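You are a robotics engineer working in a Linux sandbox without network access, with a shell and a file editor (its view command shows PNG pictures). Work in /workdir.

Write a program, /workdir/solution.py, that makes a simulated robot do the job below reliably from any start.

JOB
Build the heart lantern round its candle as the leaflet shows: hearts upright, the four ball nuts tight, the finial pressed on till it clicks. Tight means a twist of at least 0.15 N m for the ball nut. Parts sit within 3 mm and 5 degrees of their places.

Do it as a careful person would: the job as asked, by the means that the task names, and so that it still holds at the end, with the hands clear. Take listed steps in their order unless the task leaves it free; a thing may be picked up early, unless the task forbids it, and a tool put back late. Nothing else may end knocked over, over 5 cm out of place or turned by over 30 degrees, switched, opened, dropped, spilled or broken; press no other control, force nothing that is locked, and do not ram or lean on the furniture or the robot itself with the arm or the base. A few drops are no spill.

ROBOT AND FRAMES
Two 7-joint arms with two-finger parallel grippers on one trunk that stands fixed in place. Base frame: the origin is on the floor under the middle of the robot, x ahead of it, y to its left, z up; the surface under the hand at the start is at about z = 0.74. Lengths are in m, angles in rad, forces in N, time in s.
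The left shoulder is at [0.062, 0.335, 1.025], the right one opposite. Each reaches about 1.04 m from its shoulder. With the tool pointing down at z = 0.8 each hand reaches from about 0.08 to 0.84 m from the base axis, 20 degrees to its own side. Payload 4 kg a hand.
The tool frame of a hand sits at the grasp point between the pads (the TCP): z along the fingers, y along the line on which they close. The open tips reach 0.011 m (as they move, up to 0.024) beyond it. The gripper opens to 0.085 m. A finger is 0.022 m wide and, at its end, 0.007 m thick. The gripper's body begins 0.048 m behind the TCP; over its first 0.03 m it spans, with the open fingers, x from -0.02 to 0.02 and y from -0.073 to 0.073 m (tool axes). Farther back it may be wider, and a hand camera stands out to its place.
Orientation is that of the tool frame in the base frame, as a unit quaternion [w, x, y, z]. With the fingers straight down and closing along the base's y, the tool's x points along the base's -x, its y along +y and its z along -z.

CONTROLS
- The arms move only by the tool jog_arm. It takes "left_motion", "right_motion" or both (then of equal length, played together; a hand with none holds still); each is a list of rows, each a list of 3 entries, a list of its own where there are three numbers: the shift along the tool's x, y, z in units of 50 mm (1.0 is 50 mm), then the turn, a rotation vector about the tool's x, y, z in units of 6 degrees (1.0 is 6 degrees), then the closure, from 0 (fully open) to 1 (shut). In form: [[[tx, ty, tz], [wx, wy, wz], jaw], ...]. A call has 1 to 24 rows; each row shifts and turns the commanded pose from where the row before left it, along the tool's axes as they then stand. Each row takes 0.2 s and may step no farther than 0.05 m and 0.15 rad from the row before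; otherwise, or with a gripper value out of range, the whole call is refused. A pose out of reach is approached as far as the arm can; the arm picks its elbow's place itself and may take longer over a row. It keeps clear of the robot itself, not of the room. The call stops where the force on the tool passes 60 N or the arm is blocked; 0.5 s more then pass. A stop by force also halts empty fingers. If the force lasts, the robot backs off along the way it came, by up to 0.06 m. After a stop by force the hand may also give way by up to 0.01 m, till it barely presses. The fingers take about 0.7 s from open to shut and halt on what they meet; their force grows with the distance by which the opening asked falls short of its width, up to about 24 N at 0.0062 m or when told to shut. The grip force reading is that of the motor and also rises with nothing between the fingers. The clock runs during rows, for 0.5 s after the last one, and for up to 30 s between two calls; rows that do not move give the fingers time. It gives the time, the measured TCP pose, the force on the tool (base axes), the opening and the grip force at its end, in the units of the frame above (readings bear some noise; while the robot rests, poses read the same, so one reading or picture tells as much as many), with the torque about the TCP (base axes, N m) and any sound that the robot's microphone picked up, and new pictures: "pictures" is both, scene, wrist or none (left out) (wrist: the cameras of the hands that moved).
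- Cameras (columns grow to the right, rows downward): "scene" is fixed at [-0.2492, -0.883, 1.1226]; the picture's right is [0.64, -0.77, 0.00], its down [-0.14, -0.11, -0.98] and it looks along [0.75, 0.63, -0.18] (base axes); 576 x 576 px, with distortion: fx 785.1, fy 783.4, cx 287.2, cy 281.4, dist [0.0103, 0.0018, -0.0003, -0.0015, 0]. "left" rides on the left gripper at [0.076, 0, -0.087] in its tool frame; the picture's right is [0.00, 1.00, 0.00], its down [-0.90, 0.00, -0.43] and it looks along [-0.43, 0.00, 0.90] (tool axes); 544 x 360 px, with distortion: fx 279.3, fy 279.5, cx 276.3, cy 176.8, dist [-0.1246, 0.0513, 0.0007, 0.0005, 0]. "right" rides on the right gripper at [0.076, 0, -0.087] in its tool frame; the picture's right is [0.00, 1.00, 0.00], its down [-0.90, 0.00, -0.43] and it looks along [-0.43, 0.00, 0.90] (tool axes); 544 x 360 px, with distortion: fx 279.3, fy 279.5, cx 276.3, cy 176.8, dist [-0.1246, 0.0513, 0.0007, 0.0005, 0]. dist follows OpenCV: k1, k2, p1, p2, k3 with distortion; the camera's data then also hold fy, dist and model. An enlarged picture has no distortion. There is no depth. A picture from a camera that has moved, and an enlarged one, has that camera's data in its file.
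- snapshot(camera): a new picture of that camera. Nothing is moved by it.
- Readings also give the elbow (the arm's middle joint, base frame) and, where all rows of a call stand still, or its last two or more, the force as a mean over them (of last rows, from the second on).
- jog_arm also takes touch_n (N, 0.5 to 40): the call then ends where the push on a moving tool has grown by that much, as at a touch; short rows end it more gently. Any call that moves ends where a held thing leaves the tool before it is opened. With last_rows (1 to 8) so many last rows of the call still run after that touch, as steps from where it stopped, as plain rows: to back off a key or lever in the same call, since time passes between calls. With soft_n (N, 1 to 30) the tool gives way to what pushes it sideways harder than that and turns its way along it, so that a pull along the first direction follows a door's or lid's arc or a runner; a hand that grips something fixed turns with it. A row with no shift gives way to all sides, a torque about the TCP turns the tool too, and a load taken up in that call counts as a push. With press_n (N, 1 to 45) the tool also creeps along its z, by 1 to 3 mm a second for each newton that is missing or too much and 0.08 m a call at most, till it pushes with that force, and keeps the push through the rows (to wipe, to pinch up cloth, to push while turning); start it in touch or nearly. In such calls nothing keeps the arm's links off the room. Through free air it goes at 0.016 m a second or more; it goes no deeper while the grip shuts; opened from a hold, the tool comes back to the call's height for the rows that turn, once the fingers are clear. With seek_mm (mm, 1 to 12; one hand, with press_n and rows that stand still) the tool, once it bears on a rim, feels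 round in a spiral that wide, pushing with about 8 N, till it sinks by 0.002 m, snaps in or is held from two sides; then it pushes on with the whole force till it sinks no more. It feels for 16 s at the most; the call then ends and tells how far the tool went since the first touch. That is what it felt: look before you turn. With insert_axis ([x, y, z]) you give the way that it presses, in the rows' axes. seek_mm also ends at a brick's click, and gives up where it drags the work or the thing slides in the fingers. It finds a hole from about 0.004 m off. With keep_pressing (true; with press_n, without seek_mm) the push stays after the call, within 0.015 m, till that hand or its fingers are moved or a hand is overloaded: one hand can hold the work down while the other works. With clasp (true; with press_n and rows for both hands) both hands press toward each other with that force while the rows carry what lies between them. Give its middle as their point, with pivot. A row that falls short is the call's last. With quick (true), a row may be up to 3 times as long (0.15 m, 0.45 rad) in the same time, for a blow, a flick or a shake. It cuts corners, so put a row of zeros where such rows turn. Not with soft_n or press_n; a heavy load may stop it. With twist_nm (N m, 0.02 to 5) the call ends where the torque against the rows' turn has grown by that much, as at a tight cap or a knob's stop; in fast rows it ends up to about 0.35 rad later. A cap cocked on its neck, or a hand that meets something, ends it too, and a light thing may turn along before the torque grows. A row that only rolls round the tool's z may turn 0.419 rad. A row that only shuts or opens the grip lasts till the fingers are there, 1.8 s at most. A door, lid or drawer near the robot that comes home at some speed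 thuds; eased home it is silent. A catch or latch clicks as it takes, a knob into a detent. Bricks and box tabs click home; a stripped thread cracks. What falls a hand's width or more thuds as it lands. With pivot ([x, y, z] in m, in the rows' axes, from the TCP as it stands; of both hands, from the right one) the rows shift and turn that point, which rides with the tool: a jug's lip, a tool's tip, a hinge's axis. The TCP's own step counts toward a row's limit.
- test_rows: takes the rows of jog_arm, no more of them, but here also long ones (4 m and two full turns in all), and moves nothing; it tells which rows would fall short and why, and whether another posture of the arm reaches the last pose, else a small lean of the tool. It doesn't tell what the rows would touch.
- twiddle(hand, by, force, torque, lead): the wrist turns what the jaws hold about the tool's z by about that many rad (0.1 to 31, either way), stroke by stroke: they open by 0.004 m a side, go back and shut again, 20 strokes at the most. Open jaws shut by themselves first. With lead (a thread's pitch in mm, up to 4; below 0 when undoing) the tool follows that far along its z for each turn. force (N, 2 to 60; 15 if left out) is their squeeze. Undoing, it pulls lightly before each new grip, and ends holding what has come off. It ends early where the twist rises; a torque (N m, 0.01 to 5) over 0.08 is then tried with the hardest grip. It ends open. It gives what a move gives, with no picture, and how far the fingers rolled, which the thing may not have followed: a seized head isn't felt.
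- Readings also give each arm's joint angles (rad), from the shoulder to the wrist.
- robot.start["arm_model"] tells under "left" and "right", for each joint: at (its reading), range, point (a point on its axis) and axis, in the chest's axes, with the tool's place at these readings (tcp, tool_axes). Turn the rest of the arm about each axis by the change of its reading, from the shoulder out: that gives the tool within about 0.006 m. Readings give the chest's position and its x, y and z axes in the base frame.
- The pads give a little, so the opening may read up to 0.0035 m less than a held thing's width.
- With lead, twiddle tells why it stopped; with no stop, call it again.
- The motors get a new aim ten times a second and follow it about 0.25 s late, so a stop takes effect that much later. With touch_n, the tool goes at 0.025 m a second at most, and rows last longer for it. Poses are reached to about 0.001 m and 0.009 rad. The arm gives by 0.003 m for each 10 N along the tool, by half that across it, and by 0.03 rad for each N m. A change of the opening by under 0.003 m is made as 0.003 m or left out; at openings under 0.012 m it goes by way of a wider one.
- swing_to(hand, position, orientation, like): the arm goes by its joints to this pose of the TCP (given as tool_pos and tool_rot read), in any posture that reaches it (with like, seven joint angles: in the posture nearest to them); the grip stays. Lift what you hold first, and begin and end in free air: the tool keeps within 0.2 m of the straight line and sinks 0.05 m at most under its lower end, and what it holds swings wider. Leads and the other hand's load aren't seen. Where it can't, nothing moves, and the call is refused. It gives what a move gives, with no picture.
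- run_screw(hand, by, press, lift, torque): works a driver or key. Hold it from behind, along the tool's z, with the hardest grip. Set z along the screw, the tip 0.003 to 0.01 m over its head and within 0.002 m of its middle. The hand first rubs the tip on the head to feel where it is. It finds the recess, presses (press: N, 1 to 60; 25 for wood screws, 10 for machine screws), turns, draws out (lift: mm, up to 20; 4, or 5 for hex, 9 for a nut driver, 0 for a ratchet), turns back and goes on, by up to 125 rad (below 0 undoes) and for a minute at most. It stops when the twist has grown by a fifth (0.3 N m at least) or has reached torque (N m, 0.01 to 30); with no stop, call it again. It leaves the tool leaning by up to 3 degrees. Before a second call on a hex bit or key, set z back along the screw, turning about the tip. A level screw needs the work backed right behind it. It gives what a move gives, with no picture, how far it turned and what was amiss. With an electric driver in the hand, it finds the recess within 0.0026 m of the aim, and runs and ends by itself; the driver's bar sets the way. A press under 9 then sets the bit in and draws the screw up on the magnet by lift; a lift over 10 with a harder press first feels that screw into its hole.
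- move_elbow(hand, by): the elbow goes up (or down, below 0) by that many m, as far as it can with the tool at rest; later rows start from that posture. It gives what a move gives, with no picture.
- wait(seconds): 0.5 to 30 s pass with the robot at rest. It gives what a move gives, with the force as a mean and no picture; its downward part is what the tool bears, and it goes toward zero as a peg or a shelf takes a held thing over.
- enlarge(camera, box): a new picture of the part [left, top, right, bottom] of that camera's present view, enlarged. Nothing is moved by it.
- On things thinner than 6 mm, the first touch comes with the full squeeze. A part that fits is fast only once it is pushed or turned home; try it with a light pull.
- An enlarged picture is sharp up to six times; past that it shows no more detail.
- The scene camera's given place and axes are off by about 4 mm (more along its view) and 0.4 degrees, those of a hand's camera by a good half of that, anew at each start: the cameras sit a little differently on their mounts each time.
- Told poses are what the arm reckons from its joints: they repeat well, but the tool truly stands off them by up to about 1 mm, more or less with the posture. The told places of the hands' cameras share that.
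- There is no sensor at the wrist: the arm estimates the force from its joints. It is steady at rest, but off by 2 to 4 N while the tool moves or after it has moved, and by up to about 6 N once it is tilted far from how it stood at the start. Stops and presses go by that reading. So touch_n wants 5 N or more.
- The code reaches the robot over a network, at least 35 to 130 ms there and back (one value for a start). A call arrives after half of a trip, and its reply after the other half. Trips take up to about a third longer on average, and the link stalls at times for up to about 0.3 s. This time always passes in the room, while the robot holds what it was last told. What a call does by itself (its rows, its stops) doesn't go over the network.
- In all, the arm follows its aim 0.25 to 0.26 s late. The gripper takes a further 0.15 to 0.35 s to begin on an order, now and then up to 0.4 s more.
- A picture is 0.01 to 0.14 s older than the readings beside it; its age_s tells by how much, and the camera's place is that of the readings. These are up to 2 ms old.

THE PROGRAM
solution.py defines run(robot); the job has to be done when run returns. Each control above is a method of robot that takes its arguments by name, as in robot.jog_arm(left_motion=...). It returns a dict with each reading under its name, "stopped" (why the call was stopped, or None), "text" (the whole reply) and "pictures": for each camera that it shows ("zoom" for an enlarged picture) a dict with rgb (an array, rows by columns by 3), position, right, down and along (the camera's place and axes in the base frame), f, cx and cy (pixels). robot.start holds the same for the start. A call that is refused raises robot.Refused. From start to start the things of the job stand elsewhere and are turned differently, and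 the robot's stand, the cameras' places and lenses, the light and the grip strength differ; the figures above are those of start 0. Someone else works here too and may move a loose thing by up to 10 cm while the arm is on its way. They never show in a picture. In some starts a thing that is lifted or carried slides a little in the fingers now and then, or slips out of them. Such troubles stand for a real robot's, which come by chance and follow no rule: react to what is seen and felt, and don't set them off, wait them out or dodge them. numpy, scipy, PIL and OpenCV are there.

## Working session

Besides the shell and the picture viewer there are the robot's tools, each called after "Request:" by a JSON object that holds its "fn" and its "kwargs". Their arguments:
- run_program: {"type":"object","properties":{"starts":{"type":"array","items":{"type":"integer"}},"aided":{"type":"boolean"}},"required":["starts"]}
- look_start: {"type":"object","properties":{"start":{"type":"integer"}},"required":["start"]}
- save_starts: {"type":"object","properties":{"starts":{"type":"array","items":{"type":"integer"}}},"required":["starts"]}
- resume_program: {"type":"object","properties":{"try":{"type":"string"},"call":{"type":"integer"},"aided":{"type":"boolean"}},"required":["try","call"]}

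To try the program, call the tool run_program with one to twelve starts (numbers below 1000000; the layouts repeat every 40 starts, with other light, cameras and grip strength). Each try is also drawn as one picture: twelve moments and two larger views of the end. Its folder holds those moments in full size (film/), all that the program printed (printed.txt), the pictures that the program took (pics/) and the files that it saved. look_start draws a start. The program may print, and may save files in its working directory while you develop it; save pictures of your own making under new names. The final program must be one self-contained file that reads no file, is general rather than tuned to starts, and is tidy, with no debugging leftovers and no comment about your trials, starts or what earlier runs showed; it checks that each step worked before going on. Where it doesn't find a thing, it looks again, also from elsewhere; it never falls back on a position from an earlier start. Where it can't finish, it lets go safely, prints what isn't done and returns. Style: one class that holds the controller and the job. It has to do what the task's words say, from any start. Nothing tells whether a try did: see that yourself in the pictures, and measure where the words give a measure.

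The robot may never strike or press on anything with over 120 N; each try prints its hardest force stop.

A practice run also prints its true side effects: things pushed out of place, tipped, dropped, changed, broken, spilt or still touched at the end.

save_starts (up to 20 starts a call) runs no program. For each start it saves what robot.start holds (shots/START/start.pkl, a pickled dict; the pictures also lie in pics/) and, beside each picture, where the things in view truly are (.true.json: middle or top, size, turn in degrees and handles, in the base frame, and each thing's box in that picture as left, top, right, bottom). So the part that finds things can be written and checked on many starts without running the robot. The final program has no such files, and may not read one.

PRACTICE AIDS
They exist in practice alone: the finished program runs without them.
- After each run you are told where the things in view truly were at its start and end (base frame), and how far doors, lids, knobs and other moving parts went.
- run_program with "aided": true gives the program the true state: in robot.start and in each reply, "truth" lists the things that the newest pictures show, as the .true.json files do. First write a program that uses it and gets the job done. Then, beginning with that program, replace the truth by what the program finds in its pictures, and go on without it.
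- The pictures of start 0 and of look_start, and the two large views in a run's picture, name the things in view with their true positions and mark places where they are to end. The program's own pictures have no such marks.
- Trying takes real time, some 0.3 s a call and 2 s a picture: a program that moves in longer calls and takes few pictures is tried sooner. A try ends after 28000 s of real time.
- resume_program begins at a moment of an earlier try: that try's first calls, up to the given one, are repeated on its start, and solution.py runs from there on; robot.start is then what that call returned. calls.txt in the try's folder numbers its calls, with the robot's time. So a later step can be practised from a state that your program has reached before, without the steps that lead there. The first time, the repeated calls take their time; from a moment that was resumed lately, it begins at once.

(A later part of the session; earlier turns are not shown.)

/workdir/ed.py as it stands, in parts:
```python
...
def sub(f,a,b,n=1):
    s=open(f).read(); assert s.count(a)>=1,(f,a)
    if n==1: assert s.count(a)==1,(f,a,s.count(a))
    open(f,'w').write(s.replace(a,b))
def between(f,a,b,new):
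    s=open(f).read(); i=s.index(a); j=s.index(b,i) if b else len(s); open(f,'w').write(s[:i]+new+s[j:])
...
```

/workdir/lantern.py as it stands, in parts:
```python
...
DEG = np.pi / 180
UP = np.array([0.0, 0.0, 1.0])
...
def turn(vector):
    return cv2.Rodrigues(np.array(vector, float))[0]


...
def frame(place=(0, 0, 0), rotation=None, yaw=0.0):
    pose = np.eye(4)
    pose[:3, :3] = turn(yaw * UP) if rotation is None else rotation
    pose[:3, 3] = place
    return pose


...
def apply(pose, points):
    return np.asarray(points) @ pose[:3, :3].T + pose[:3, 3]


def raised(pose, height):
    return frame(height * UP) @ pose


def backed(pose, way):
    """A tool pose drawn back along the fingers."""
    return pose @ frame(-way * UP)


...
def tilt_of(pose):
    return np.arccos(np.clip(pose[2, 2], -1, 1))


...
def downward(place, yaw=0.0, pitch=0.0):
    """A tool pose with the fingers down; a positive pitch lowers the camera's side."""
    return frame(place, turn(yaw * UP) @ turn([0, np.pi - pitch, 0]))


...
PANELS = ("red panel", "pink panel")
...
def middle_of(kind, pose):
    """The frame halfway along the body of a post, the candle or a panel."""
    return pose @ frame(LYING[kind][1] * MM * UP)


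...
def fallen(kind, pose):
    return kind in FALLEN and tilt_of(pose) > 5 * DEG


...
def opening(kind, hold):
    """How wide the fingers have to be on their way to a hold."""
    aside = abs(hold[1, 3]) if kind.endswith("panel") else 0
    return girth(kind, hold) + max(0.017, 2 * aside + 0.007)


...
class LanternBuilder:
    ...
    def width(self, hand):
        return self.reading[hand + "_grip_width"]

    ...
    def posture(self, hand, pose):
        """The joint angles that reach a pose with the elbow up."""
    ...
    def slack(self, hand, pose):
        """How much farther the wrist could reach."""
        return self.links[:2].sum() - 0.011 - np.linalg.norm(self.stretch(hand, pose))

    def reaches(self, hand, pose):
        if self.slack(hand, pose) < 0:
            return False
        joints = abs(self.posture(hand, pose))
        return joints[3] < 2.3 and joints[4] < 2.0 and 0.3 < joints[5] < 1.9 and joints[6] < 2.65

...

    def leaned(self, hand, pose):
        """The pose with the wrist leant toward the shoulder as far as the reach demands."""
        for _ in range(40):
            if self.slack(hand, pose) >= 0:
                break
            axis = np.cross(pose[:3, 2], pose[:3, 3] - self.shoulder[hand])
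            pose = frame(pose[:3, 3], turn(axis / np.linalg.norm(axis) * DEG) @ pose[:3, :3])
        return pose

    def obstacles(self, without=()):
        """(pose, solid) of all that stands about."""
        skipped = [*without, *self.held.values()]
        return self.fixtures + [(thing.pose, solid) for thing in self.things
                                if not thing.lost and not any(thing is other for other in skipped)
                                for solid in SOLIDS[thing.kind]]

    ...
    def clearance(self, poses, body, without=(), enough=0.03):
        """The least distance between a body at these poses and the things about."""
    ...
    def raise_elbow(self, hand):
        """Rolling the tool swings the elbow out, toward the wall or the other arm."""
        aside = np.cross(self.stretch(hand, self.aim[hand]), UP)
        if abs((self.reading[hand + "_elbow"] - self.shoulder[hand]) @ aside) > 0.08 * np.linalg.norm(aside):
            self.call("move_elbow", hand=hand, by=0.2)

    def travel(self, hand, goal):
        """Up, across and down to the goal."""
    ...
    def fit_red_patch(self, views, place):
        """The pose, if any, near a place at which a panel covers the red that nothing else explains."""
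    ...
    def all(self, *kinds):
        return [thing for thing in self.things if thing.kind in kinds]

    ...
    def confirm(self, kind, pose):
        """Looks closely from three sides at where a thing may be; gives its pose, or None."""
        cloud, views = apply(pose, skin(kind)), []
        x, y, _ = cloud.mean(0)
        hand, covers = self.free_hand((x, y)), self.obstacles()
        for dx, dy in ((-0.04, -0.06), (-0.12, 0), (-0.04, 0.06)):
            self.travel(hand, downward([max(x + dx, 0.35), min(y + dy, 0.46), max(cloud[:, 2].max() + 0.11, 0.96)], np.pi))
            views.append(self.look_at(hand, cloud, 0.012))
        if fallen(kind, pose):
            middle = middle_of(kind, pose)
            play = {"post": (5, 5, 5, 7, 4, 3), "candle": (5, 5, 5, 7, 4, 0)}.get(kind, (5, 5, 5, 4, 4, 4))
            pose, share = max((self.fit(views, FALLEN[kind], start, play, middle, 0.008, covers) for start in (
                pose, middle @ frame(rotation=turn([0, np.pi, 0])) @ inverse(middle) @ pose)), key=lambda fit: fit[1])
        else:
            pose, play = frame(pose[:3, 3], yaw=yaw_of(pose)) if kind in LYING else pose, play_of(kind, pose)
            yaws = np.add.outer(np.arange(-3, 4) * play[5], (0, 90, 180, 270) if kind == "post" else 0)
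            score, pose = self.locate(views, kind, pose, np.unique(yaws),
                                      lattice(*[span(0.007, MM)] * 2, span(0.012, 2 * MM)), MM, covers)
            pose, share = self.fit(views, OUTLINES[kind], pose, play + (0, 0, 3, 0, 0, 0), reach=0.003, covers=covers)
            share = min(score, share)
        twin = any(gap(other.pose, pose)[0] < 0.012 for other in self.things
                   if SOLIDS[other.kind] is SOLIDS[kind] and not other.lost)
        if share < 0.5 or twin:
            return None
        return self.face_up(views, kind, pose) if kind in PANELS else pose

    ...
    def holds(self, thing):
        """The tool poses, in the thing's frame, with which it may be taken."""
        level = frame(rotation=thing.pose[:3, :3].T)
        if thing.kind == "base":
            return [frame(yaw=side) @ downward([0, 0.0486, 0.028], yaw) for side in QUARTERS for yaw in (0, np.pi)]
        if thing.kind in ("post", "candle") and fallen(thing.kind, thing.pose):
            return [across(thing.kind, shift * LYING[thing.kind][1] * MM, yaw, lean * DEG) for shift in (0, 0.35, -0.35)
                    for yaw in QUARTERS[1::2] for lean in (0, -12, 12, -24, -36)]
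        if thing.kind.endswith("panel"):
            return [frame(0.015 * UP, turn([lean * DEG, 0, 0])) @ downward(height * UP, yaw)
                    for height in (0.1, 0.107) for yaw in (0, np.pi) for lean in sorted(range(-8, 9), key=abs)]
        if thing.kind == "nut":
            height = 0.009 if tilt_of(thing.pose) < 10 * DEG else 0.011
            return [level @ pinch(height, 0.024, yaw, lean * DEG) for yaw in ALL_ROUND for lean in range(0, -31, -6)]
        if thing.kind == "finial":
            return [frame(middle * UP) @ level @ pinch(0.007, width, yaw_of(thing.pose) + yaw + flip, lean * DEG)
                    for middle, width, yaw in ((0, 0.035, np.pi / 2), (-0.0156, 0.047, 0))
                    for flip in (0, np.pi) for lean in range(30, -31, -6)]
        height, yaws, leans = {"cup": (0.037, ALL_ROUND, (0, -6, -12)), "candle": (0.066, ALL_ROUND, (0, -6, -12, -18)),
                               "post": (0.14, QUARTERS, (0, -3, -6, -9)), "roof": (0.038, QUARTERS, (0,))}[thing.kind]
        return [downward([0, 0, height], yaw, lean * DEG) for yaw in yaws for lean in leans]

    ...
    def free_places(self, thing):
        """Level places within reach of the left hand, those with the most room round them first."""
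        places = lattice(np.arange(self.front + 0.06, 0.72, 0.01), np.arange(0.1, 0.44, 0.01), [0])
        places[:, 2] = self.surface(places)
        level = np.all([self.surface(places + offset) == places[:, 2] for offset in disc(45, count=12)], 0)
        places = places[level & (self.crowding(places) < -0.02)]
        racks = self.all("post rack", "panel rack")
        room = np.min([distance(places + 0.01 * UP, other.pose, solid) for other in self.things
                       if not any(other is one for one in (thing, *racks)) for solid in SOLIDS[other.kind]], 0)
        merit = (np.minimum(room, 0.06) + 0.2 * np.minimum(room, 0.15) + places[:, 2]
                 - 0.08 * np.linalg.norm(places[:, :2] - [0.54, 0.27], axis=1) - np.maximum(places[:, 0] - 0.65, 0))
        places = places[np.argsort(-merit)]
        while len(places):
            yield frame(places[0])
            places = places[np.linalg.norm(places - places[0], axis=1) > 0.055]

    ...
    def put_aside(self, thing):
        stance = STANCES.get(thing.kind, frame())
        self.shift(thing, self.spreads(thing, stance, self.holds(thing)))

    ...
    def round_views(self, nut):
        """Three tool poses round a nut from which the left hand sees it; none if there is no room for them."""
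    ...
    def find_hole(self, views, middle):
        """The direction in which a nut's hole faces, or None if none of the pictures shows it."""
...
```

```bash
cd /workdir && cat src/80_top.py dev.py x_c.py build.py ed.py
```

```text
    # ------------------------------------------------------------ the nuts

    def round_views(self, nut):
        """Three tool poses round a nut from which the left hand sees it; none if there is no room for them."""
        place = nut.pose[:3, 3] + 0.07 * UP
        way = place - self.shoulder["left"]
        poses = [downward(place, np.arctan2(way[1], way[0]) + np.pi + swing) for swing in (-2.1, 0, 2.1)]
        if all(self.reaches("left", pose) for pose in poses) and self.clearance(poses, self.body(0.04), [nut]) > 0.02:
            return poses
        return []

    def find_hole(self, views, middle):
        """The direction in which a nut's hole faces, or None if none of the pictures shows it."""
        ways, sums, counts = ball(1000, 1500), 0, 0
        rings = np.array([[(disc(radius, 9, count=8)) @ align(UP, way).T for radius in (1.6, 5.2)] for way in ways])
        for view in views:
            sight = view.eye[:3, 3] - middle
            facing = ways @ sight > 0.3 * np.linalg.norm(sight)
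            pixels = self.project(view, middle + rings)
            red = map_coordinates(self.layers(view, "any")[0], pixels.T[::-1], order=1, mode="nearest").T
            sums += facing * (1 - red[:, 0].mean(1) / np.maximum(np.quantile(red[:, 1], 0.2, axis=1), 1))
            counts += facing
        darkness = sums / np.maximum(counts, 1) + 0.03 * counts
        return ways[darkness.argmax()] if darkness.max() > 0.42 else None

    def examine(self, nut):
        """Looks at a nut from three sides and notes how it lies."""
        if not self.round_views(nut):
            self.put_aside(nut)
        self.use("left")
        self.jaw["left"], views = 1 - 0.04 / OPENING, []
        for pose in self.round_views(nut):
            self.travel("left", pose)
            if not views:
                self.spot("left", nut, 0.028)
            views.append(self.look_at("left", apply(nut.pose, ball(16, 30))))
        pose, share = self.fit(views, OUTLINES["nut"], frame(nut.pose[:3, 3]), (3, 3, 3, 0, 0, 0), reach=0.005,
                               covers=self.obstacles([nut]))
        if share < 0.65:
            nut.lost = True
            raise Trouble("a nut isn't where it was")
        hole = self.find_hole(views, pose[:3, 3])
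        lie = STANCES["nut"] if hole is None else frame(yaw=np.arctan2(hole[1], hole[0])) @ tipped(np.arccos(-hole[2]))
        nut.pose = frame([*pose[:2, 3], self.surface(pose[:3, 3])]) @ lie

    def stand_up(self, nut):
        """Brings a nut to stand on its flat. It falls onto it from under 35 degrees, and else rolls hole up."""
        for _ in range(10):
            self.examine(nut)
            tilt = tilt_of(nut.pose)
            if tilt < DEG:
                return
            step = min(tilt, 102 * DEG) if tilt < 133 * DEG else tilt - 112 * DEG
            hold = (frame(rotation=turn([0, tilt, 0])) @ downward([0, 0, 0], np.pi, -0.56 * step)
                    @ frame([0.0009 * step, 0, 0.0037 - tip_reach(0.024)]))
            self.turn_over(nut, tipped(tilt), raised(tipped(tilt - step), 0.002), [hold])
        raise Stuck("a nut couldn't be stood on its flat")

    def twist(self, hand, by, torque):
        """Turns the nut between the fingers; gives how far, and whether the twist rose to the torque."""
        reply = self.call("twiddle", hand=hand, by=by, force=15, torque=torque, lead=1.0)
        self.aim[hand], self.jaw[hand] = self.tool(hand), 1 - self.width(hand) / OPENING
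        return reply.get("fingers rolled", 0), "rose to the torque" in (reply["stopped"] or "")

    def find_stud(self, hand, seat):
        """Where the nut's middle has to go, from a close picture of its stud."""
        pose = raised(self.one("base").pose @ seat, -0.009)
        view = self.look_at(hand, apply(pose, OUTLINES["stud"][0][0][0]))
        pose, share = self.fit([view], OUTLINES["stud"], pose, (2, 2, 0, 0, 0, 0), reach=0.003)
        if share < 0.45:
            raise Trouble("a stud isn't where it should be")
        return apply(pose, 0.009 * UP)

    def set_on_stud(self, hand, seat):
        """Sets the held nut on the end of its stud; gives the nut's pose once it is run down."""
        base, nut = self.one("base"), self.held[hand]
        goal = min((base.pose @ seat @ frame(yaw=yaw) for yaw in ALL_ROUND),
                   key=lambda goal: abs(self.posture(hand, goal @ inverse(nut.grip))[6] + 1.2))
        for _ in range(4):
            self.carry(hand, raised(goal, 0.033))
            self.spot(hand, self.landmark())
            goal[:3, 3] = self.find_stud(hand, seat)
            stud = inverse(base.pose) @ goal
            home = self.steer(hand, goal, self.line_up(hand, goal, 0.033), (0.018, 0.013, 0.01), 0.0005)
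            self.feel(hand, raised(home, -0.003), 5)
            self.spot(hand, self.landmark())
            pose = self.inspect(hand)
            if apart(pose, base.pose @ stud) < 0.0018 and 0.002 < (pose - goal)[2, 3] < 0.009:
                return frame([*pose[:2, 3], goal[2, 3]])
            self.move(hand, raised(home, 0.02), step=0.005)
        raise Trouble("a nut couldn't be set on its stud")

    def run_down(self, hand, nut, goal):
        """Turns a nut till it bears on the roof; the hand is set on it afresh between the spells of turning."""
        turned = 0
        for by in (6, 13, 13, 8, 4, 4, 4, 4):
            rolled, rose = self.twist(hand, by, 0.06)
            turned, self.held[hand] = turned + rolled, None
            if rose and turned > 25:
                return self.release(hand, 0.04)
            rest = max(0.0058 - turned * MM / (2 * np.pi), 0)
            if self.width(hand) < 0.02:
                self.release(hand, 0.04)
                nut.pose = raised(goal, rest)
                self.spot(hand, nut, 0.004)
            hold = pinch(0.009, 0.024, yaw_of(self.tool(hand)) + np.pi, 0)
            self.move(hand, raised(goal @ hold, rest / 2), step=0.006)
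        self.release(hand, 0.04)
        raise Stuck("a nut didn't run down its stud")

    def fit_nut(self, corner):
        base, hand = self.one("base"), "left"
        nut = min((nut for nut in self.all("nut") if not nut.built), key=lambda nut: apart(nut.pose, base.pose))
        self.stand_up(nut)
        seat = frame([*np.array(CORNERS[corner]) * MM, 0.165])
        self.take(hand, nut, [base.pose @ seat @ frame(yaw=yaw) for yaw in ALL_ROUND],
                  [pinch(0.009, 0.024, yaw, 0) for yaw in ALL_ROUND])
        self.run_down(hand, nut, self.set_on_stud(hand, seat))
        self.build_in(nut, seat)

    def tighten(self, corner):
        """Tightens a nut while the other hand holds the lantern by the opposite one."""
        nut, opposite = self.seated("nut", corner), self.seated("nut", corner - 2)
        hand = "left" if nut.pose[1, 3] > opposite.pose[1, 3] else "right"
        helper, outward = OTHER[hand], np.pi / 2 if hand == "left" else -np.pi / 2
        self.use(helper)
        self.grasp(helper, opposite, [opposite.pose], [pinch(0.009, 0.024, outward + swing, 25 * DEG)
                                                       for swing in (0, -0.3, 0.3)])
        self.grasp(hand, nut, [nut.pose], [pinch(0.009, 0.024, yaw, 0) for yaw in ALL_ROUND])
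        tight = any(self.twist(hand, 1.5, torque)[1] for torque in (0.22, 0.22, 0.19, 0.17))
        self.release(hand)
        self.release(helper)
        if not tight:
            raise Trouble("a nut didn't come tight")

    # ------------------------------------------------------------ the finial

    def meeting(self, thing, holds):
        """A pose for a thing, low over the table, at which both hands have reach and room for their holds."""
        across = holds[1][:3, 2] - holds[0][:3, 2]
        level, options = align(across, [0, 1, 0]), []
        for y, z, roll, pitch in product(span(0.24, 0.06), (0.84, 0.88, 0.93, 1.0, 1.06), (-0.17, 0, 0.17), ALL_ROUND):
            pose = frame(rotation=turn([roll, 0, 0]) @ turn([0, pitch, 0]) @ level)
            pose[:3, 3] = [max(self.front + 0.13, 0.52), y, z] - apply(pose, holds[1][:3, 3])
            tools = [pose @ hold for hold in holds]
            if max(tool[2, 2] for tool in tools) < 0.1 and all(map(self.reaches, HANDS, tools)):
                options.append((2 * z + 0.2 * abs(roll) + sum(tool[2, 2] for tool in tools) / 4
                                + sum(map(self.strain, HANDS, tools)), pose))
        for _, pose in sorted(options, key=lambda option: option[0]):
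            if (self.clearance([pose], skin(thing.kind), [thing]) > 0.02
                    and not any(self.cramp(thing, pose, hold) for hold in holds)):
                return pose
        raise Stuck(f"there is no room to hand over the {thing.kind}")

    def hand_over(self, finial):
        """The left hand takes the finial by its lobes and offers its faces to the right hand."""
        giver = frame(rotation=STANCES["finial"][:3, :3].T) @ pinch(0.007, 0.035, -np.pi / 2, 0)
        taker = downward([0, 0, 0.006], np.pi)
        place = self.meeting(finial, (giver, taker))
        self.stage(finial, STANCES["finial"], [giver])
        self.take("left", finial, [place], [giver])
        self.carry("left", place)
        pose = self.inspect("left") @ frame([0, 0.001, 0]) @ taker
        self.jaw["right"] = 1 - 0.028 / OPENING
        self.travel("right", pose @ frame(-0.04 * UP))
        if self.feel("right", pose) > 0.003 or abs(self.set_jaw("right", 0) - 0.013) > 0.003:
            self.release("right", 0.028)
            raise Trouble("the finial couldn't be handed over")
        grip = inverse(self.tool("right")) @ self.tool("left") @ finial.grip
        self.release("left")
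        finial.grip, self.held["right"] = frame(grip[:3, 3] * [1, 0, 1], taker[:3, :3].T), finial

    def fit_finial(self):
        """Sets the finial in the roof, its heart along the red panels, and presses till it clicks."""
        base, finial, hand = self.one("base"), self.one("finial"), "right"
        if self.held[hand] is not finial:
            self.hand_over(finial)
        self.use(hand)
        seat = min((frame([0, 0, 0.211], yaw=yaw) for yaw in QUARTERS[1::2]),
                   key=lambda seat: self.strain(hand, base.pose @ seat @ inverse(finial.grip)))
        self.insert(hand, seat, 0.01, 6)
        clicked = any(self.follow(hand, [self.aim[hand]], rest=9, press_n=force).get("heard")
                      for force in (18, 26, 32, 38, 45, 45))
        self.move(hand, raised(self.aim[hand], 0.002))
        self.release(hand, 0.03)
        if not clicked:
            raise Stuck("the finial didn't click")
import pickle, time, os, sys, traceback
np.set_printoptions(suppress=True, linewidth=200)
def brief(T): return f"({T[0,3]*1e3:.1f},{T[1,3]*1e3:.1f},{T[2,3]*1e3:.1f}) y{np.degrees(yaw_of(T)):.1f} t{np.degrees(min(tilt_of(T),np.pi-tilt_of(T))):.1f}"
class Dev(LanternBuilder):
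    ncall=0; nfit=0; npic=0; verbose=True; draw=True; maxtr=8; maxt=2500
    def __init__(s,robot,resume=None):
        s.t0=time.time(); Dev.me=s
        if resume:
            s.__dict__.update(pickle.load(open('/workdir/runs/%s/ckpt_%s.pkl'%tuple(resume.split('/')),'rb'))); s.robot=robot
            robot.start['pictures']=s.pics0; s.t0=time.time(); s.npic=0; s.__dict__.setdefault('bias',{h:np.zeros(3) for h in HANDS})
            s.wall=s.fixtures[1][0][1,3]; s.__dict__.setdefault('seen',dict(s.aim)); s.ntr=0
            for t in s.things:
                if not hasattr(t,'on'): t.on=s.one('base') if t.built else None
                if not hasattr(t,'lost'): t.lost=False; t.built|=t.kind=='base' and hasattr(s,'site')
        else:
            LanternBuilder.__init__(s,robot); s.pics0=robot.start['pictures']
            s.tag='%d'%(abs(hash(tuple(robot.start['right_tool_pos'])))%1000)
    def save(s,name,quiet=False):
        d={k:v for k,v in s.__dict__.items() if k!='robot'}
        pickle.dump(d,open(f'ckpt_{name}.pkl','wb')); line=f'== CKPT {name} call {s.ncall} t {s.reading["t"]} real {time.time()-s.t0:.0f}'
        s.log(line,not quiet)
    def log(s,line,loud=True):
        open('log.txt','a').write(line+'\n')
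        if loud: print(line)
    def call(s,control,**a):
        try: r=LanternBuilder.call(s,control,**a)
        except s.robot.Refused as e: s.log(f'  REFUSED {control} {str(e)[:200]}'); raise
        s.ncall+=1
        if control in('snapshot','enlarge'): s.npic+=1; return r
        h=a.get('hand') or ('left' if 'left_motion' in a else 'right')
        ex={k:v for k,v in r.items() if k not in('text','pictures','t','stopped','truth') and not k.startswith(('left_','right_','chest','stopped')) and 'joints allow' not in k and not k.startswith(('hardest press','stops so far'))}
        opt={k:(round(v,3) if isinstance(v,float) else v) for k,v in a.items() if not k.endswith('motion') and k not in('hand','insert_axis','pivot')}
        ex={k:v for k,v in ex.items() if not(control=='move_elbow' and 'out of reach' in k)}
        loud=s.verbose is True or ex or (r['stopped'] and 'as much as was asked' not in r['stopped']) or (s.verbose and 'touch_n' in a and s.held[h])
        if control=='twiddle' and not s.verbose: loud=False
        s.log(' '.join(map(str,[f"  #{s.ncall} t{r['t']:.0f} {h[0]} {'' if control=='jog_arm' else control}",brief(s.tool(h)),'F',r[h+'_contact_force'],'Mz',r[h+'_wrist_torque'][2],'w%.1f'%(r[h+'_grip_width']*1e3),'q%.1f,%.1f'%tuple(r[h+'_joint angles'][2::4]),opt or '',(r['stopped'] or '').replace('stopped in row','STOP').replace('the force on the tool changed by as much as was asked','touch').split('; the commanded')[0].replace(' (left hand)','').replace(' (right hand)','')[:200],ex or ''])),loud)
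        return r
    def view_of(s,hand,picture):
        v=LanternBuilder.view_of(s,hand,picture); v.n=s.ncall; v.npic=s.npic; return v
    def fit(s,views,outlines,pose,play,pivot=None,reach=0.004,covers=(),**k):
        out=LanternBuilder.fit(s,views,outlines,pose,play,pivot,reach,covers,**k); s.nfit+=1
        bare=[{k:x for k,x in vars(v).items() if k not in('rgb','layers')} for v in views]
        with open('fits.pkl','ab') as f: pickle.dump(dict(n=s.nfit,views=bare,outlines=outlines,pose=pose,play=play,pivot=pivot,reach=reach,covers=covers,out=out),f)
        who=sys._getframe(1).f_code.co_name.replace('<genexpr>','sight')
        d=inverse(frame(pose[:3,3]))@out[0]
        s.log(f'  fit{s.nfit} {who} #{s.ncall} {brief(out[0])} d {np.round(d[:3,3]*1e3,1)} q{out[1]:.2f}',s.verbose or out[1]<0.5)
        if s.draw:
            ims=[]
            for v in views[-2:]:
                im=cv2.resize(v.rgb[:,:,::-1].astype(np.uint8),None,fx=1.5,fy=1.5,interpolation=cv2.INTER_CUBIC)
                rows=s.edges(v,outlines,out[0],0.001,covers)
                for P,r in zip(s.project(v,apply(out[0],rows[:,:3])),rows):
                    ok=r[8]>5 and abs((P-r[5:7])@r[3:5])*r[7]<max(.0005,.8*r[7])
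                    cv2.circle(im,tuple(np.int32(((P+.5)*1.5-.5)*16)),12,(0,255,0) if ok else (255,0,255),-1,cv2.LINE_AA,4)
                ims.append(im[:536])
            cv2.imwrite(f'fit{s.nfit:03d}_{who}.jpg',np.hstack(ims),[1,88])
        return out
    def recover(s,thing):
        a=thing.pose; n=s.ncall; LanternBuilder.recover(s,thing); s.log(f'  RECOVERED {thing.kind} #{n}-{s.ncall} {brief(a)} -> {brief(thing.pose)}')
    def locate(s,views,kind,*a):
        out=LanternBuilder.locate(s,views,kind,*a); s.log(f'  locate {kind} {out[0]:.2f} {brief(out[1])}',s.verbose and len(views)>1); return out
    def regroup(s):
        s.ntr=getattr(s,'ntr',0)+1
        if s.ntr>s.maxtr or s.reading['t']>s.maxt: raise Stuck('dev cap')
        s.call('snapshot',camera='scene'); s.npic+=0; s.save(f'trouble{s.ntr}',quiet=True); LanternBuilder.regroup(s)
    goal=None
    def enter_grooves(s,hand,goal):
        s.goal=goal; s.log(f'  GROOVES {brief(goal)} vs base {np.round((inverse(s.one("base").pose@s.held[hand].seat)@goal)[:2,3]*1e3,2)} {np.degrees(yaw_of(inverse(s.one("base").pose@s.held[hand].seat)@goal)):.2f}',False)
        try: out=LanternBuilder.enter_grooves(s,hand,goal)
        finally: s.goal=None
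        if out is None: s.log(f'  CAUGHT #{s.ncall}'); s.scene(goal[:3,3]+.1*UP,.12)
        return out
    def look(s,hand):
        v=LanternBuilder.look(s,hand)
        if s.goal is not None:
            d=inverse(s.goal)@v.tool@s.held[hand].grip; s.log(f'  MISS {np.round(d[:3,3]*1e3,2)} rot {np.round(np.degrees(turn_of(d)),2)}',False)
        return v
    def sight(s,hand):
        g=s.held[hand].grip; out=LanternBuilder.sight(s,hand); d=gap(g,out[0])
        s.log(f'  SIGHT #{s.ncall} {s.held[hand].kind} {np.round((out[0]-g)[:3,3]*1e3,1)} {np.degrees(d[1]):.1f}deg q{out[1]:.2f}',d[0]>.005)
        return out
    def examine(s,nut):
        LanternBuilder.examine(s,nut); s.log(f'  EXAMINE #{s.ncall} {brief(nut.pose)} tilt {np.degrees(tilt_of(nut.pose)):.0f}',tilt_of(nut.pose)>.1)
    def scene(s,point,half):
        v=LanternBuilder.view_of(s,'left',s.pics0['scene']); u=s.project(v,np.array(point),v.told); r=half*v.focus[0]/apply(inverse(v.told),point)[2]
        return s.call('enlarge',camera='scene',box=[int(np.clip(x,0,576)) for x in(u[0]-r,u[1]-r,u[0]+r,u[1]+r)])
    def truth(s,name,r=None): return [t for t in (r or s.reading).get('truth',[]) if t['name'].endswith(name)]
def _init(e,*a):
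    Exception.__init__(e,*a); s=Dev.me; s.log(f'  TROUBLE #{s.ncall} {a[0]} | '+'>'.join([f.name for f in traceback.extract_stack()][:-1][-5:]))
Trouble.__init__=_init
NAMES=[x[0] for x in LanternBuilder.steps(SimpleNamespace(done=[],**dict.fromkeys('survey place_base fit_cup fit_candle fit_post fit_panel fit_roof fit_nut tighten fit_finial'.split())))]
def stretch(s,first,last):
    s.done=NAMES[:NAMES.index(first)]
    while last not in s.done:
        if s.attempt(s.advance):
            print('GAVE UP in',s.step); s.call('snapshot',camera='scene'); s.look('left'); s.look('right'); s.save('trouble'); return False
        s.save(s.step.replace(' ','_'),quiet=True)
    return True
def layout(s):
    p=np.r_[s.front,s.one('panel rack').pose[:2,3],s.one('post rack').pose[:2,3]]
    return int(np.argmin([np.linalg.norm(p-q) for q in np.load('/workdir/racks.npy')]))
def lay(s,hand,t,place,lean,height=0.004):
    """dev only: leans a thing over and lets it fall"""
    goal=s.take(hand,t,[place@frame(yaw=y) for y in ((0,np.pi) if t.kind in PANELS else QUARTERS)])
    s.carry(hand,raised(goal,.02)); s.move(hand,frame(goal[:3,3]+height*UP,turn(np.array(lean)*DEG)@goal[:3,:3])@inverse(t.grip),step=.01)
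    t.pose=s.aim[hand]@t.grip; s.release(hand,.05); t.lost=True; s.park(hand); s.call('snapshot',camera='scene')
def true(s,name):
    return [(np.round(np.array(t['centre'])*1e3,1).tolist(),t['yaw'],t.get('tilt')) for t in s.reading.get('truth',[]) if name in t['name']]
def run(robot):
    s=Dev(robot); s.verbose=False
    if stretch(s,'finding the parts','the finial'): s.attempt(s.withdraw); print('DONE')
    s.save('end')
import glob,sys
src=''.join(open(f).read() for f in sorted(glob.glob('/workdir/src/*.py')))
open('/workdir/lantern.py','w').write(src)
if len(sys.argv)>1:
    src+='\n\n'+open('/workdir/dev.py').read()+'\n\n'+open(sys.argv[1]).read()
open('/workdir/solution.py','w').write(src)
compile(src,'solution.py','exec')
import re
def sub(f,a,b,n=1):
    s=open(f).read(); assert s.count(a)>=1,(f,a)
    if n==1: assert s.count(a)==1,(f,a,s.count(a))
    open(f,'w').write(s.replace(a,b))
def between(f,a,b,new):
    s=open(f).read(); i=s.index(a); j=s.index(b,i) if b else len(s); open(f,'w').write(s[:i]+new+s[j:])
H,K,M,V,F,G,J,T,R=['/workdir/src/%s.py'%n for n in '10_head 20_kit 30_motion 40_vision 50_find 60_handle 70_job 80_top 90_run'.split()]
```

```bash
cd /workdir && cat mock.py && cat t29.py | head -40 && cat ck.py && ls runs | tail -40 | tr '\n' ' ' && ls runs/032_start80 | grep ckpt | tr '\n' ' '
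```

```text
import pickle,sys,traceback
from lantern import *
import ck
def brief(T): return f"({T[0,3]*1e3:.0f},{T[1,3]*1e3:.0f},{T[2,3]*1e3:.0f}) y{np.degrees(yaw_of(T)):.0f} t{np.degrees(min(tilt_of(T),np.pi-tilt_of(T))):.0f}"
class Mock(LanternBuilder):
    loud=False; want=0
    def __init__(s,name):
        s.__dict__.update(ck.load(name).__dict__); s.robot=SimpleNamespace(Refused=KeyError); s.bias={h:np.zeros(3) for h in HANDS}; s.seen=dict(s.aim); s.P=dict(s.aim); s.rows=0
        for h in HANDS: s.sync(h)
    def sync(s,h):
        P=s.P[h]; s.reading[h+'_tool_pos']=P[:3,3].copy(); x,y,z,w=Rotation.from_matrix(P[:3,:3]).as_quat(); s.reading[h+'_tool_rot']=[w,x,y,z]
        s.reading[h+'_joint angles']=s.posture(h,P); s.reading[h+'_elbow']=s.shoulder[h]+.4*UP
    def call(s,control,**a):
        r={'stopped':None,'heard':'snap' if 'press_n' in a else None}
        if control=='twiddle': r.update({'stopped':'rose to the torque','fingers rolled':a['by']})
        for h in HANDS:
            for t,w,j in a.get(h+'_motion',[]):
                s.P[h]=s.P[h]@frame(np.array(t)*.05,turn(np.array(w)*6*DEG)); s.rows+=1
                q=s.posture(h,s.P[h])
                if s.slack(h,s.P[h])<-.006 or abs(q[5])>2.08 or abs(q[3])>2.5 or abs(q[6])>2.95: print('   !!reach',h,brief(s.P[h]),q.round(2),round(s.slack(h,s.P[h]),3),[f.name for f in traceback.extract_stack()][-6:-2])
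                s.reading[h+'_grip_width']=(1-j)*OPENING if j<1 else (girth(s.held[h].kind,inverse(s.held[h].grip)) if s.held[h] else s.want)
            s.sync(h)
            if s.loud and h+'_motion' in a: print('  ',h[0],brief(s.P[h]),s.posture(h,s.P[h]).round(1))
        return r
    def feel(s,hand,goal,force=8):
        t=s.held[hand]; who=sys._getframe(1).f_code.co_name
        if who=='fit_nut': goal=raised(goal,.008)
        if who=='insert': goal=raised(goal,.006)
        if who=='hand_over': s.want=.013
        s.move(hand,goal); return 0
    def plan(s,hand,thing,goals,holds=None):
        out=LanternBuilder.plan(s,hand,thing,goals,holds)
        if out[1] is not None: s.want=girth(thing.kind,out[1])-.001
        return out
    def spot(s,*a): pass
    def meeting(s,t,h):
        p=LanternBuilder.meeting(s,t,h); print("   meet",*[brief(p@x) for x in h]); return p
    def turn_over(s,t,a,b,h):
        p=t.pose; s.picks=[]; LanternBuilder.turn_over(s,t,a,b,h); print('   turn',t.kind,round(np.degrees(tilt_of(a))),brief(p),'|',' > '.join(s.picks))
    def set_jaw(s,h,w):
        getattr(s,'picks',[]).append(f'{brief(s.aim[h])} s{s.strain(h,s.aim[h]):.2f}'); return LanternBuilder.set_jaw(s,h,w)
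    def look(s,hand): return SimpleNamespace(tool=s.P[hand])
    def sight(s,hand): s.seen[hand]=s.P[hand]; return s.held[hand].grip,1
    def find_stud(s,hand,seat): return (s.one('base').pose@seat)[:3,3]
    def examine(s,nut):
        if not s.round_views(nut): s.put_aside(nut); print('   aside')
        s.use('left')
        for p in s.round_views(nut): s.travel('left',p)
        if not hasattr(nut,'ex'):
            nut.ex=1
            if s.tilts: t=s.tilts.pop(); nut.pose=frame([*nut.pose[:2,3],s.surface(nut.pose[:3,3])],yaw=np.random.rand()*6)@tipped(t*DEG)
if __name__=='__main__':
    for name in sys.argv[1:]:
        s=Mock(name); s.tilts=[120,130,160]; print(name)
        for nm,step,*a in s.steps()[13:]:
            try: step(*a)
            except Trouble as e: print('  ',nm,e); break
        else: s.withdraw(); print('  ok',s.rows)
import ck,glob,re
from lantern import *
seen={}
for f in sorted(glob.glob('runs/0[23]*/ckpt_the_base.pkl')):
    k=int(re.search(r'start(\d+)',f).group(1))%40; seen[k]=f.split('/')[1]
im=np.full((4*330,5*420,3),255,np.uint8)
for k in sorted(seen):
    s=ck.load(seen[k]+'/the_base'); b=s.one('base'); R=s.one('panel rack'); L=s.one('post rack')
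    rim=apply(b.pose,filling(SOLIDS['base'][0]))
    dR,dL=(distance(rim,r.pose,SOLIDS[r.kind][0]).min() for r in (R,L))
    print(k,'front %.3f site %.2f %.2f laneR %.0f laneL %.0f yawR %.0f yawL %.0f'%(s.front,*b.pose[:2,3],dR*1e3,dL*1e3,np.degrees(yaw_of(R.pose)),np.degrees(yaw_of(L.pose))), 'slack R %.3f L %.3f'%(s.slack('right',downward(apply(b.pose,[.055,.055,.29]))),s.slack('left',downward(apply(b.pose,[.055,-.055,.29])))))
    o=np.array([k%5*420+210,k//5*330+420])
    px=lambda p:np.int32(o-np.asarray(p)[...,[1,0]]*350)
    cv2.line(im,tuple(px([s.front,.6])),tuple(px([s.front,-.6])),(0,0,0)); cv2.putText(im,str(k),tuple(px([.9,.5])),0,.6,(0,0,0))
    for t in s.things:
        P=apply(t.pose,skin(t.kind)); cv2.polylines(im,[cv2.convexHull(px(P))],True,(0,0,255) if t.kind in('nut','finial') else (160,80,0))
cv2.imwrite('v/a.png',im)
import pickle
from lantern import *
np.set_printoptions(suppress=True,precision=3,linewidth=200)
def load(name):
    s=LanternBuilder.__new__(LanternBuilder); s.__dict__.update(pickle.load(open('/workdir/runs/%s/ckpt_%s.pkl'%tuple(name.split('/')),'rb')))
    s.wall=s.fixtures[1][0][1,3]
    for t in s.things:
        t.__dict__.setdefault("lost",False)
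        if not hasattr(t,'on'): t.on=s.one('base') if t.built else None
    return s
028_start5 028_start8 029_start18 030_start18 031_start0 031_start10 031_start13 031_start16 031_start19 031_start41 031_start43 031_start44 031_start46 031_start47 031_start51 031_start54 032_start80 032_start81 032_start82 032_start83 032_start84 032_start85 032_start86 032_start87 032_start88 032_start89 032_start90 032_start91 033_start41 033_start42 033_start44 033_start45 033_start46 033_start47 033_start48 033_start49 033_start50 033_start51 033_start57 033_start59 ckpt_end.pkl ckpt_finding_the_parts.pkl ckpt_nut_1.pkl ckpt_nut_2.pkl ckpt_pink_panel_1.pkl ckpt_pink_panel_2.pkl ckpt_post_1.pkl ckpt_post_2.pkl ckpt_post_3.pkl ckpt_post_4.pkl ckpt_red_panel_1.pkl ckpt_red_panel_2.pkl ckpt_the_base.pkl ckpt_the_candle.pkl ckpt_the_cup.pkl ckpt_the_roof.pkl ckpt_trouble.pkl ckpt_trouble1.pkl ckpt_trouble2.pkl ckpt_trouble3.pkl ckpt_trouble4.pkl 
```

```bash
cd /workdir && cat x_e.py && cat t27.py | head -50; ls runs/*/ckpt_post_4.pkl | tr '\n' ' '
```

```text
def mid(t): return brief(middle_of(t.kind,t.pose))
def again(s,p,what):
    a=p.pose; p.lost=True; b=s.confirm(p.kind,a)
    if b is None: b=s.hunt(p)
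    p.pose=b; p.lost=False; d=(middle_of(p.kind,b)-middle_of(p.kind,a))[:3,3]; print('  ',what,'->',mid(p),'moved',np.round(d*1e3,1),'turn',np.round(np.degrees(turn_of(b@inverse(a))),1))
def touch(s,place,w=0.0,yaw=np.pi):
    s.jaw['right']=1-w/OPENING; T=downward([place[0],place[1],TABLE+tip_reach(w)],yaw); s.travel('right',raised(T,.016)); s.feel('right',raised(T,-.004),6)
    v=s.look('right'); print('   touch z %.1f'%((v.tool[2,3]-T[2,3])*1e3),s.force('right')); return T
def panel_test(s,k):
    p=s.all('red panel' if k%2 else 'pink panel')[0]; R=s.one('panel rack'); y=(apply(R.pose,[0,.125,0])[1]-.072)/2
    lay(s,'right',p,frame([.55,y,TABLE],yaw=-np.pi/2+.15),(0,30,0)); s.regroup(); print('  flat',mid(p),true(s,p.kind)); s.save('flat')
    touch(s,apply(p.pose,[0,0,.073])); touch(s,apply(p.pose,[0,0,.02]))
    for force in (6,14,28):
        T=touch(s,apply(p.pose,[0,0,.064]))
        a=s.aim['right']; s.follow('right',[a],rest=4,press_n=force); a=s.aim['right']
        s.move('right',frame([-.02,0,0])@a,step=.004,press_n=force); print('   F',s.force('right')); s.move('right',raised(s.aim['right'],.03)); again(s,p,f'drag {force}')
    T=touch(s,apply(p.pose,[0,0,.064]),.07); a=s.aim['right']; s.follow('right',[a],rest=4,press_n=14); a=s.aim['right']
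    s.move('right',a@frame(yaw=.3),step=.005,press_n=14); s.move('right',raised(s.aim['right'],.03)); again(s,p,'turn')
    s.save('dragged')
def post_test(s,k):
    kind='candle' if k==6 else 'post'
    if kind=='post': stretch(s,'the cup','the candle')
    else: stretch(s,'the cup','the cup')
    t=s.all(kind)[0]; place=next(s.free_places(t)); print('  lay at',brief(place))
    lay(s,'left',t,place,{1:(25,0,0),2:(-25,0,0),4:(0,-25,0),6:(0,-48,0)}[k],.004 if kind=='post' else .016); s.save('laid')
    s.verbose='touch'; s.regroup(); print('  lying',mid(t),true(s,kind))
    n='post 1' if kind=='post' else 'the candle'; print(stretch(s,n,n))
def run(robot):
    s=Dev(robot); s.verbose=False; s.maxt=1500; s.maxtr=4
    if not stretch(s,'finding the parts','the base'): return
    k=layout(s); print('layout',k)
    try:
        if k in (7,9,10,11):
            for nut in s.all('nut'):
                if r:=s.attempt(lambda:s.stand_up(nut)): print('GAVE UP',r)
        elif k in (1,2,4,6): post_test(s,k)
        else: panel_test(s,k)
    except Trouble as e: print('FAILED',e)
    s.save('end')
import t3,ck,os,json,re,time,glob,sys
from lantern import *
from mock import brief
def case(r,k=0):
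    P=t3.pics(r); L=open(f'runs/{r}/log.txt').read()
    m=list(re.finditer(r'TROUBLE #(\d+) (.*)',L)); i=[j for j,x in enumerate(m) if 'slipped' in x.group(2)][k]
    s=ck.load(f'{r}/trouble{i+1}') if os.path.exists(f'runs/{r}/ckpt_trouble{i+1}.pkl') else ck.load(f'{r}/trouble')
    n=int(m[i].group(1)); k=[j for j,p in enumerate(P) if 'scene' in p and int(p.split('/')[-1].split('_')[0])>n][0]
    t=[t for t in s.things if t.lost][0]; hand='right' if t.pose[1,3]<0 else 'left'; V=[]
    for f in P[k+1:k+4]:
        p=json.load(open(f[:-4]+'.json')); p['rgb']=cv2.imread(f)[:,:,::-1]; V.append(s.view_of(hand,p))
    return s,t,V
def draw(s,V,kind,pose,ol=None):
    ims=[]
    for v in V:
        im=np.ascontiguousarray(v.rgb[:,:,::-1].astype(np.uint8))
        for cl,_,_ in ol or FALLEN[kind]:
            for p in s.contour(v,cl,pose,None,6)[1]: cv2.circle(im,tuple(np.int32(p)),1,(0,255,0),-1)
        if kind in HEARTS:
            for p in s.project(v,apply(pose,HEARTS[kind])): cv2.circle(im,tuple(np.int32(p)),1,(255,0,0),-1)
        ims.append(im)
    return np.hstack(ims)
if __name__=='__main__':
    out=[]
    for r in '028_start15 031_start19 031_start44 032_start91'.split():
        s,t,V=case(r); t0=time.time(); pose,sc=s.fit_red_patch(V,t.pose[:2,3]); print(r,t.kind,brief(t.pose),'->',brief(pose@frame(.064*UP)),round(sc,2),round(time.time()-t0,1))
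        pose,q=s.fit(V,FALLEN[t.kind],pose,(5,5,5,4,4,4),pose@frame(.064*UP),.008,s.obstacles()); print('  ',brief(pose@frame(.064*UP)),q)
        p2=s.face_up(V,t.kind,pose); out.append(draw(s,V,t.kind,pose if p2 is None else p2))
    cv2.imwrite('v/a.png',cv2.resize(np.vstack(out),None,fx=.8,fy=.8,interpolation=cv2.INTER_AREA))
runs/025_start10/ckpt_post_4.pkl runs/025_start2/ckpt_post_4.pkl runs/025_start3/ckpt_post_4.pkl runs/025_start4/ckpt_post_4.pkl runs/025_start7/ckpt_post_4.pkl runs/028_start0/ckpt_post_4.pkl runs/028_start10/ckpt_post_4.pkl runs/028_start11/ckpt_post_4.pkl runs/028_start12/ckpt_post_4.pkl runs/028_start14/ckpt_post_4.pkl runs/028_start15/ckpt_post_4.pkl runs/028_start16/ckpt_post_4.pkl runs/028_start17/ckpt_post_4.pkl runs/028_start18/ckpt_post_4.pkl runs/028_start5/ckpt_post_4.pkl runs/031_start0/ckpt_post_4.pkl runs/031_start10/ckpt_post_4.pkl runs/031_start13/ckpt_post_4.pkl runs/031_start16/ckpt_post_4.pkl runs/031_start19/ckpt_post_4.pkl runs/031_start41/ckpt_post_4.pkl runs/031_start43/ckpt_post_4.pkl runs/031_start44/ckpt_post_4.pkl runs/031_start46/ckpt_post_4.pkl runs/031_start47/ckpt_post_4.pkl runs/031_start51/ckpt_post_4.pkl runs/031_start54/ckpt_post_4.pkl runs/032_start80/ckpt_post_4.pkl runs/032_start81/ckpt_post_4.pkl runs/032_start82/ckpt_post_4.pkl runs/032_start84/ckpt_post_4.pkl runs/032_start85/ckpt_post_4.pkl runs/032_start86/ckpt_post_4.pkl runs/032_start87/ckpt_post_4.pkl runs/032_start88/ckpt_post_4.pkl runs/032_start89/ckpt_post_4.pkl runs/032_start90/ckpt_post_4.pkl runs/032_start91/ckpt_post_4.pkl 
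```

```bash
cd /workdir
cat > p1.py <<'E'
from ed import *
between(M,'    def leaned(','    def obstacles(','''    def leaned(self, hand, pose):
        """The pose with the wrist leant toward the shoulder, or set more upright, as far as the arm demands."""
        for _ in range(60):
            sway, bend = abs(self.posture(hand, pose)[4:6])
            if self.slack(hand, pose) < 0:
                axis = np.cross(pose[:3, 2], pose[:3, 3] - self.shoulder[hand])
            elif (sway > 2.05 or not 0.28 < bend < 1.95) and tilt_of(pose) < 150 * DEG:
                axis = np.cross(pose[:3, 2], -UP)
            else:
                break
            pose = frame(pose[:3, 3], turn(axis / np.linalg.norm(axis) * DEG) @ pose[:3, :3])
        return pose

''')
sub(M,'''        if abs((self.reading[hand + "_elbow"] - self.shoulder[hand]) @ aside) > 0.08 * np.linalg.norm(aside):
''','''        swung = abs((self.reading[hand + "_elbow"] - self.shoulder[hand]) @ aside) > 0.08 * np.linalg.norm(aside)
        if swung and self.posture(hand, self.aim[hand])[1] > 0.1:
''')
sub(M,'''    def set_jaw(''','''    def approach(self, hand, pose):
        """Goes as near to a pose as the wall and the things under it allow."""
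        body = self.body(self.width(hand))
        pose = frame([0, min(0, self.wall - 0.025 - apply(pose, body)[:, 1].max()), 0]) @ pose
        while pose[2, 3] < 1.15 and self.clearance([self.leaned(hand, pose)], body) < 0.018:
            pose = raised(pose, 0.02)
        self.travel(hand, pose)

    def set_jaw(''')
between(T,'    def round_views(','    def find_hole(','''    def round_views(self, nut):
        """Three tool poses round a nut from which the left hand sees it."""
        place = nut.pose[:3, 3] + 0.07 * UP
        way = place - self.shoulder["left"]
        return [downward(place, np.arctan2(way[1], way[0]) + np.pi + swing) for swing in (-2.1, 0, 2.1)]

''')
sub(T,'''        if not self.round_views(nut):
            self.put_aside(nut)
''','''        poses = self.round_views(nut)
        if not all(self.reaches("left", pose) for pose in poses) or self.clearance(poses, self.body(0.04), [nut]) < 0.02:
            self.put_aside(nut)
''')
sub(T,'''            self.travel("left", pose)
            if not views:''','''            self.approach("left", pose)
            if not views:''')
sub(J,'np.arange(0.1, 0.44, 0.01), [0])','np.arange(0.1, min(self.wall - 0.125, 0.44), 0.01), [0])')
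sub(F,'''        for dx, dy in ((-0.04, -0.06), (-0.12, 0), (-0.04, 0.06)):
            self.travel(hand, downward([max(x + dx, 0.35), min(y + dy, 0.46), max(cloud[:, 2].max() + 0.11, 0.96)], np.pi))
''','''        place = [max(x, 0.35), y, max(cloud[:, 2].max() + 0.11, 0.95)]
        for swing in (-1.3, 0, 1.3):
            self.approach(hand, downward(place, np.pi + swing) @ frame([0.02, 0, 0]))
''')
sub(F,'''        if share < 0.5 or twin:''','''        if share < (0.65 if fallen(kind, pose) else 0.5) or twin:''')
sub(F,'''            middle = middle_of(kind, pose)
''','''            pose = (self.fit_red_patch(views, (x, y)) + [pose])[0] if kind in PANELS else pose
            middle = middle_of(kind, pose)
''')
sub(G,'''        if thing.kind.endswith("panel"):
            return backed(pose, 0.03)''','''        if thing.kind in PANELS:
            return backed(pose, 0.03)''')
E
python3 p1.py && sed -i 's/thing.kind.endswith("panel")/thing.kind in PANELS/; s/kind.endswith("panel")/kind in PANELS/' src/*.py && grep -n "in PANELS" src/*.py | grep -v "^src/50" ; python3 build.py && python3 t29.py
```

```text
src/20_kit.py:135:    aside = abs(hold[1, 3]) if kind in PANELS else 0
src/60_handle.py:12:        if thing.kind in PANELS:
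src/60_handle.py:62:        if thing.kind in PANELS:
src/60_handle.py:87:            aside = frame([0, 0.03 * thing.kind in PANELS, 0])
src/60_handle.py:123:        outlines = PANEL_ENDS[np.sign(thing.grip[0, 0])] if thing.kind in PANELS else OUTLINES[thing.kind]
src/60_handle.py:144:        if share < (0.7 if thing.kind in PANELS else 0.4):
0 front 0.449 site 0.53 0.00 laneR 103 laneL 117 yawR 3 yawL -14 slack R 0.001 L 0.001
1 front 0.347 site 0.49 -0.00 laneR 125 laneL 107 yawR -3 yawL -1 slack R 0.027 L 0.024
2 front 0.347 site 0.49 -0.01 laneR 111 laneL 118 yawR 13 yawL -1 slack R 0.035 L 0.024
3 front 0.401 site 0.50 0.00 laneR 26 laneL 181 yawR -8 yawL 9 slack R 0.023 L 0.022
4 front 0.347 site 0.49 -0.01 laneR 175 laneL 73 yawR -5 yawL -0 slack R 0.030 L 0.021
5 front 0.397 site 0.50 -0.00 laneR 151 laneL 120 yawR 0 yawL -1 slack R 0.022 L 0.020
6 front 0.351 site 0.49 0.01 laneR 110 laneL 153 yawR 10 yawL -0 slack R 0.024 L 0.034
7 front 0.395 site 0.50 -0.00 laneR 50 laneL 174 yawR -1 yawL 1 slack R 0.022 L 0.021
8 front 0.347 site 0.49 -0.01 laneR 170 laneL 76 yawR 1 yawL -0 slack R 0.036 L 0.020
9 front 0.345 site 0.49 -0.01 laneR 210 laneL 22 yawR -1 yawL 0 slack R 0.032 L 0.020
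10 front 0.449 site 0.53 0.00 laneR 189 laneL 90 yawR -0 yawL -4 slack R -0.002 L -0.001
11 front 0.445 site 0.53 0.00 laneR 181 laneL 42 yawR 7 yawL 5 slack R -0.001 L -0.000
12 front 0.349 site 0.49 -0.01 laneR 110 laneL 119 yawR 7 yawL 4 slack R 0.032 L 0.023
13 front 0.447 site 0.53 0.00 laneR 190 laneL 63 yawR 6 yawL -0 slack R -0.001 L -0.001
14 front 0.449 site 0.53 0.00 laneR 59 laneL 162 yawR 11 yawL 0 slack R 0.000 L 0.001
15 front 0.395 site 0.49 -0.00 laneR 132 laneL 99 yawR 6 yawL -4 slack R 0.027 L 0.023
16 front 0.445 site 0.53 0.03 laneR 24 laneL 185 yawR 5 yawL -0 slack R -0.010 L 0.019
17 front 0.397 site 0.49 -0.00 laneR 163 laneL 66 yawR 4 yawL 0 slack R 0.028 L 0.025
18 front 0.349 site 0.50 0.00 laneR 65 laneL 198 yawR -7 yawL 5 slack R 0.020 L 0.021
19 front 0.397 site 0.49 -0.01 laneR 224 laneL 65 yawR 11 yawL -2 slack R 0.033 L 0.022
```

```bash
cd /workdir && sed -i 's/0.03 \* thing.kind in PANELS, 0/0.03 * (thing.kind in PANELS), 0/' src/60_handle.py && python3 build.py && grep -n "0.03 \* (thing" src/60_handle.py
```

```text
87:            aside = frame([0, 0.03 * (thing.kind in PANELS), 0])
```

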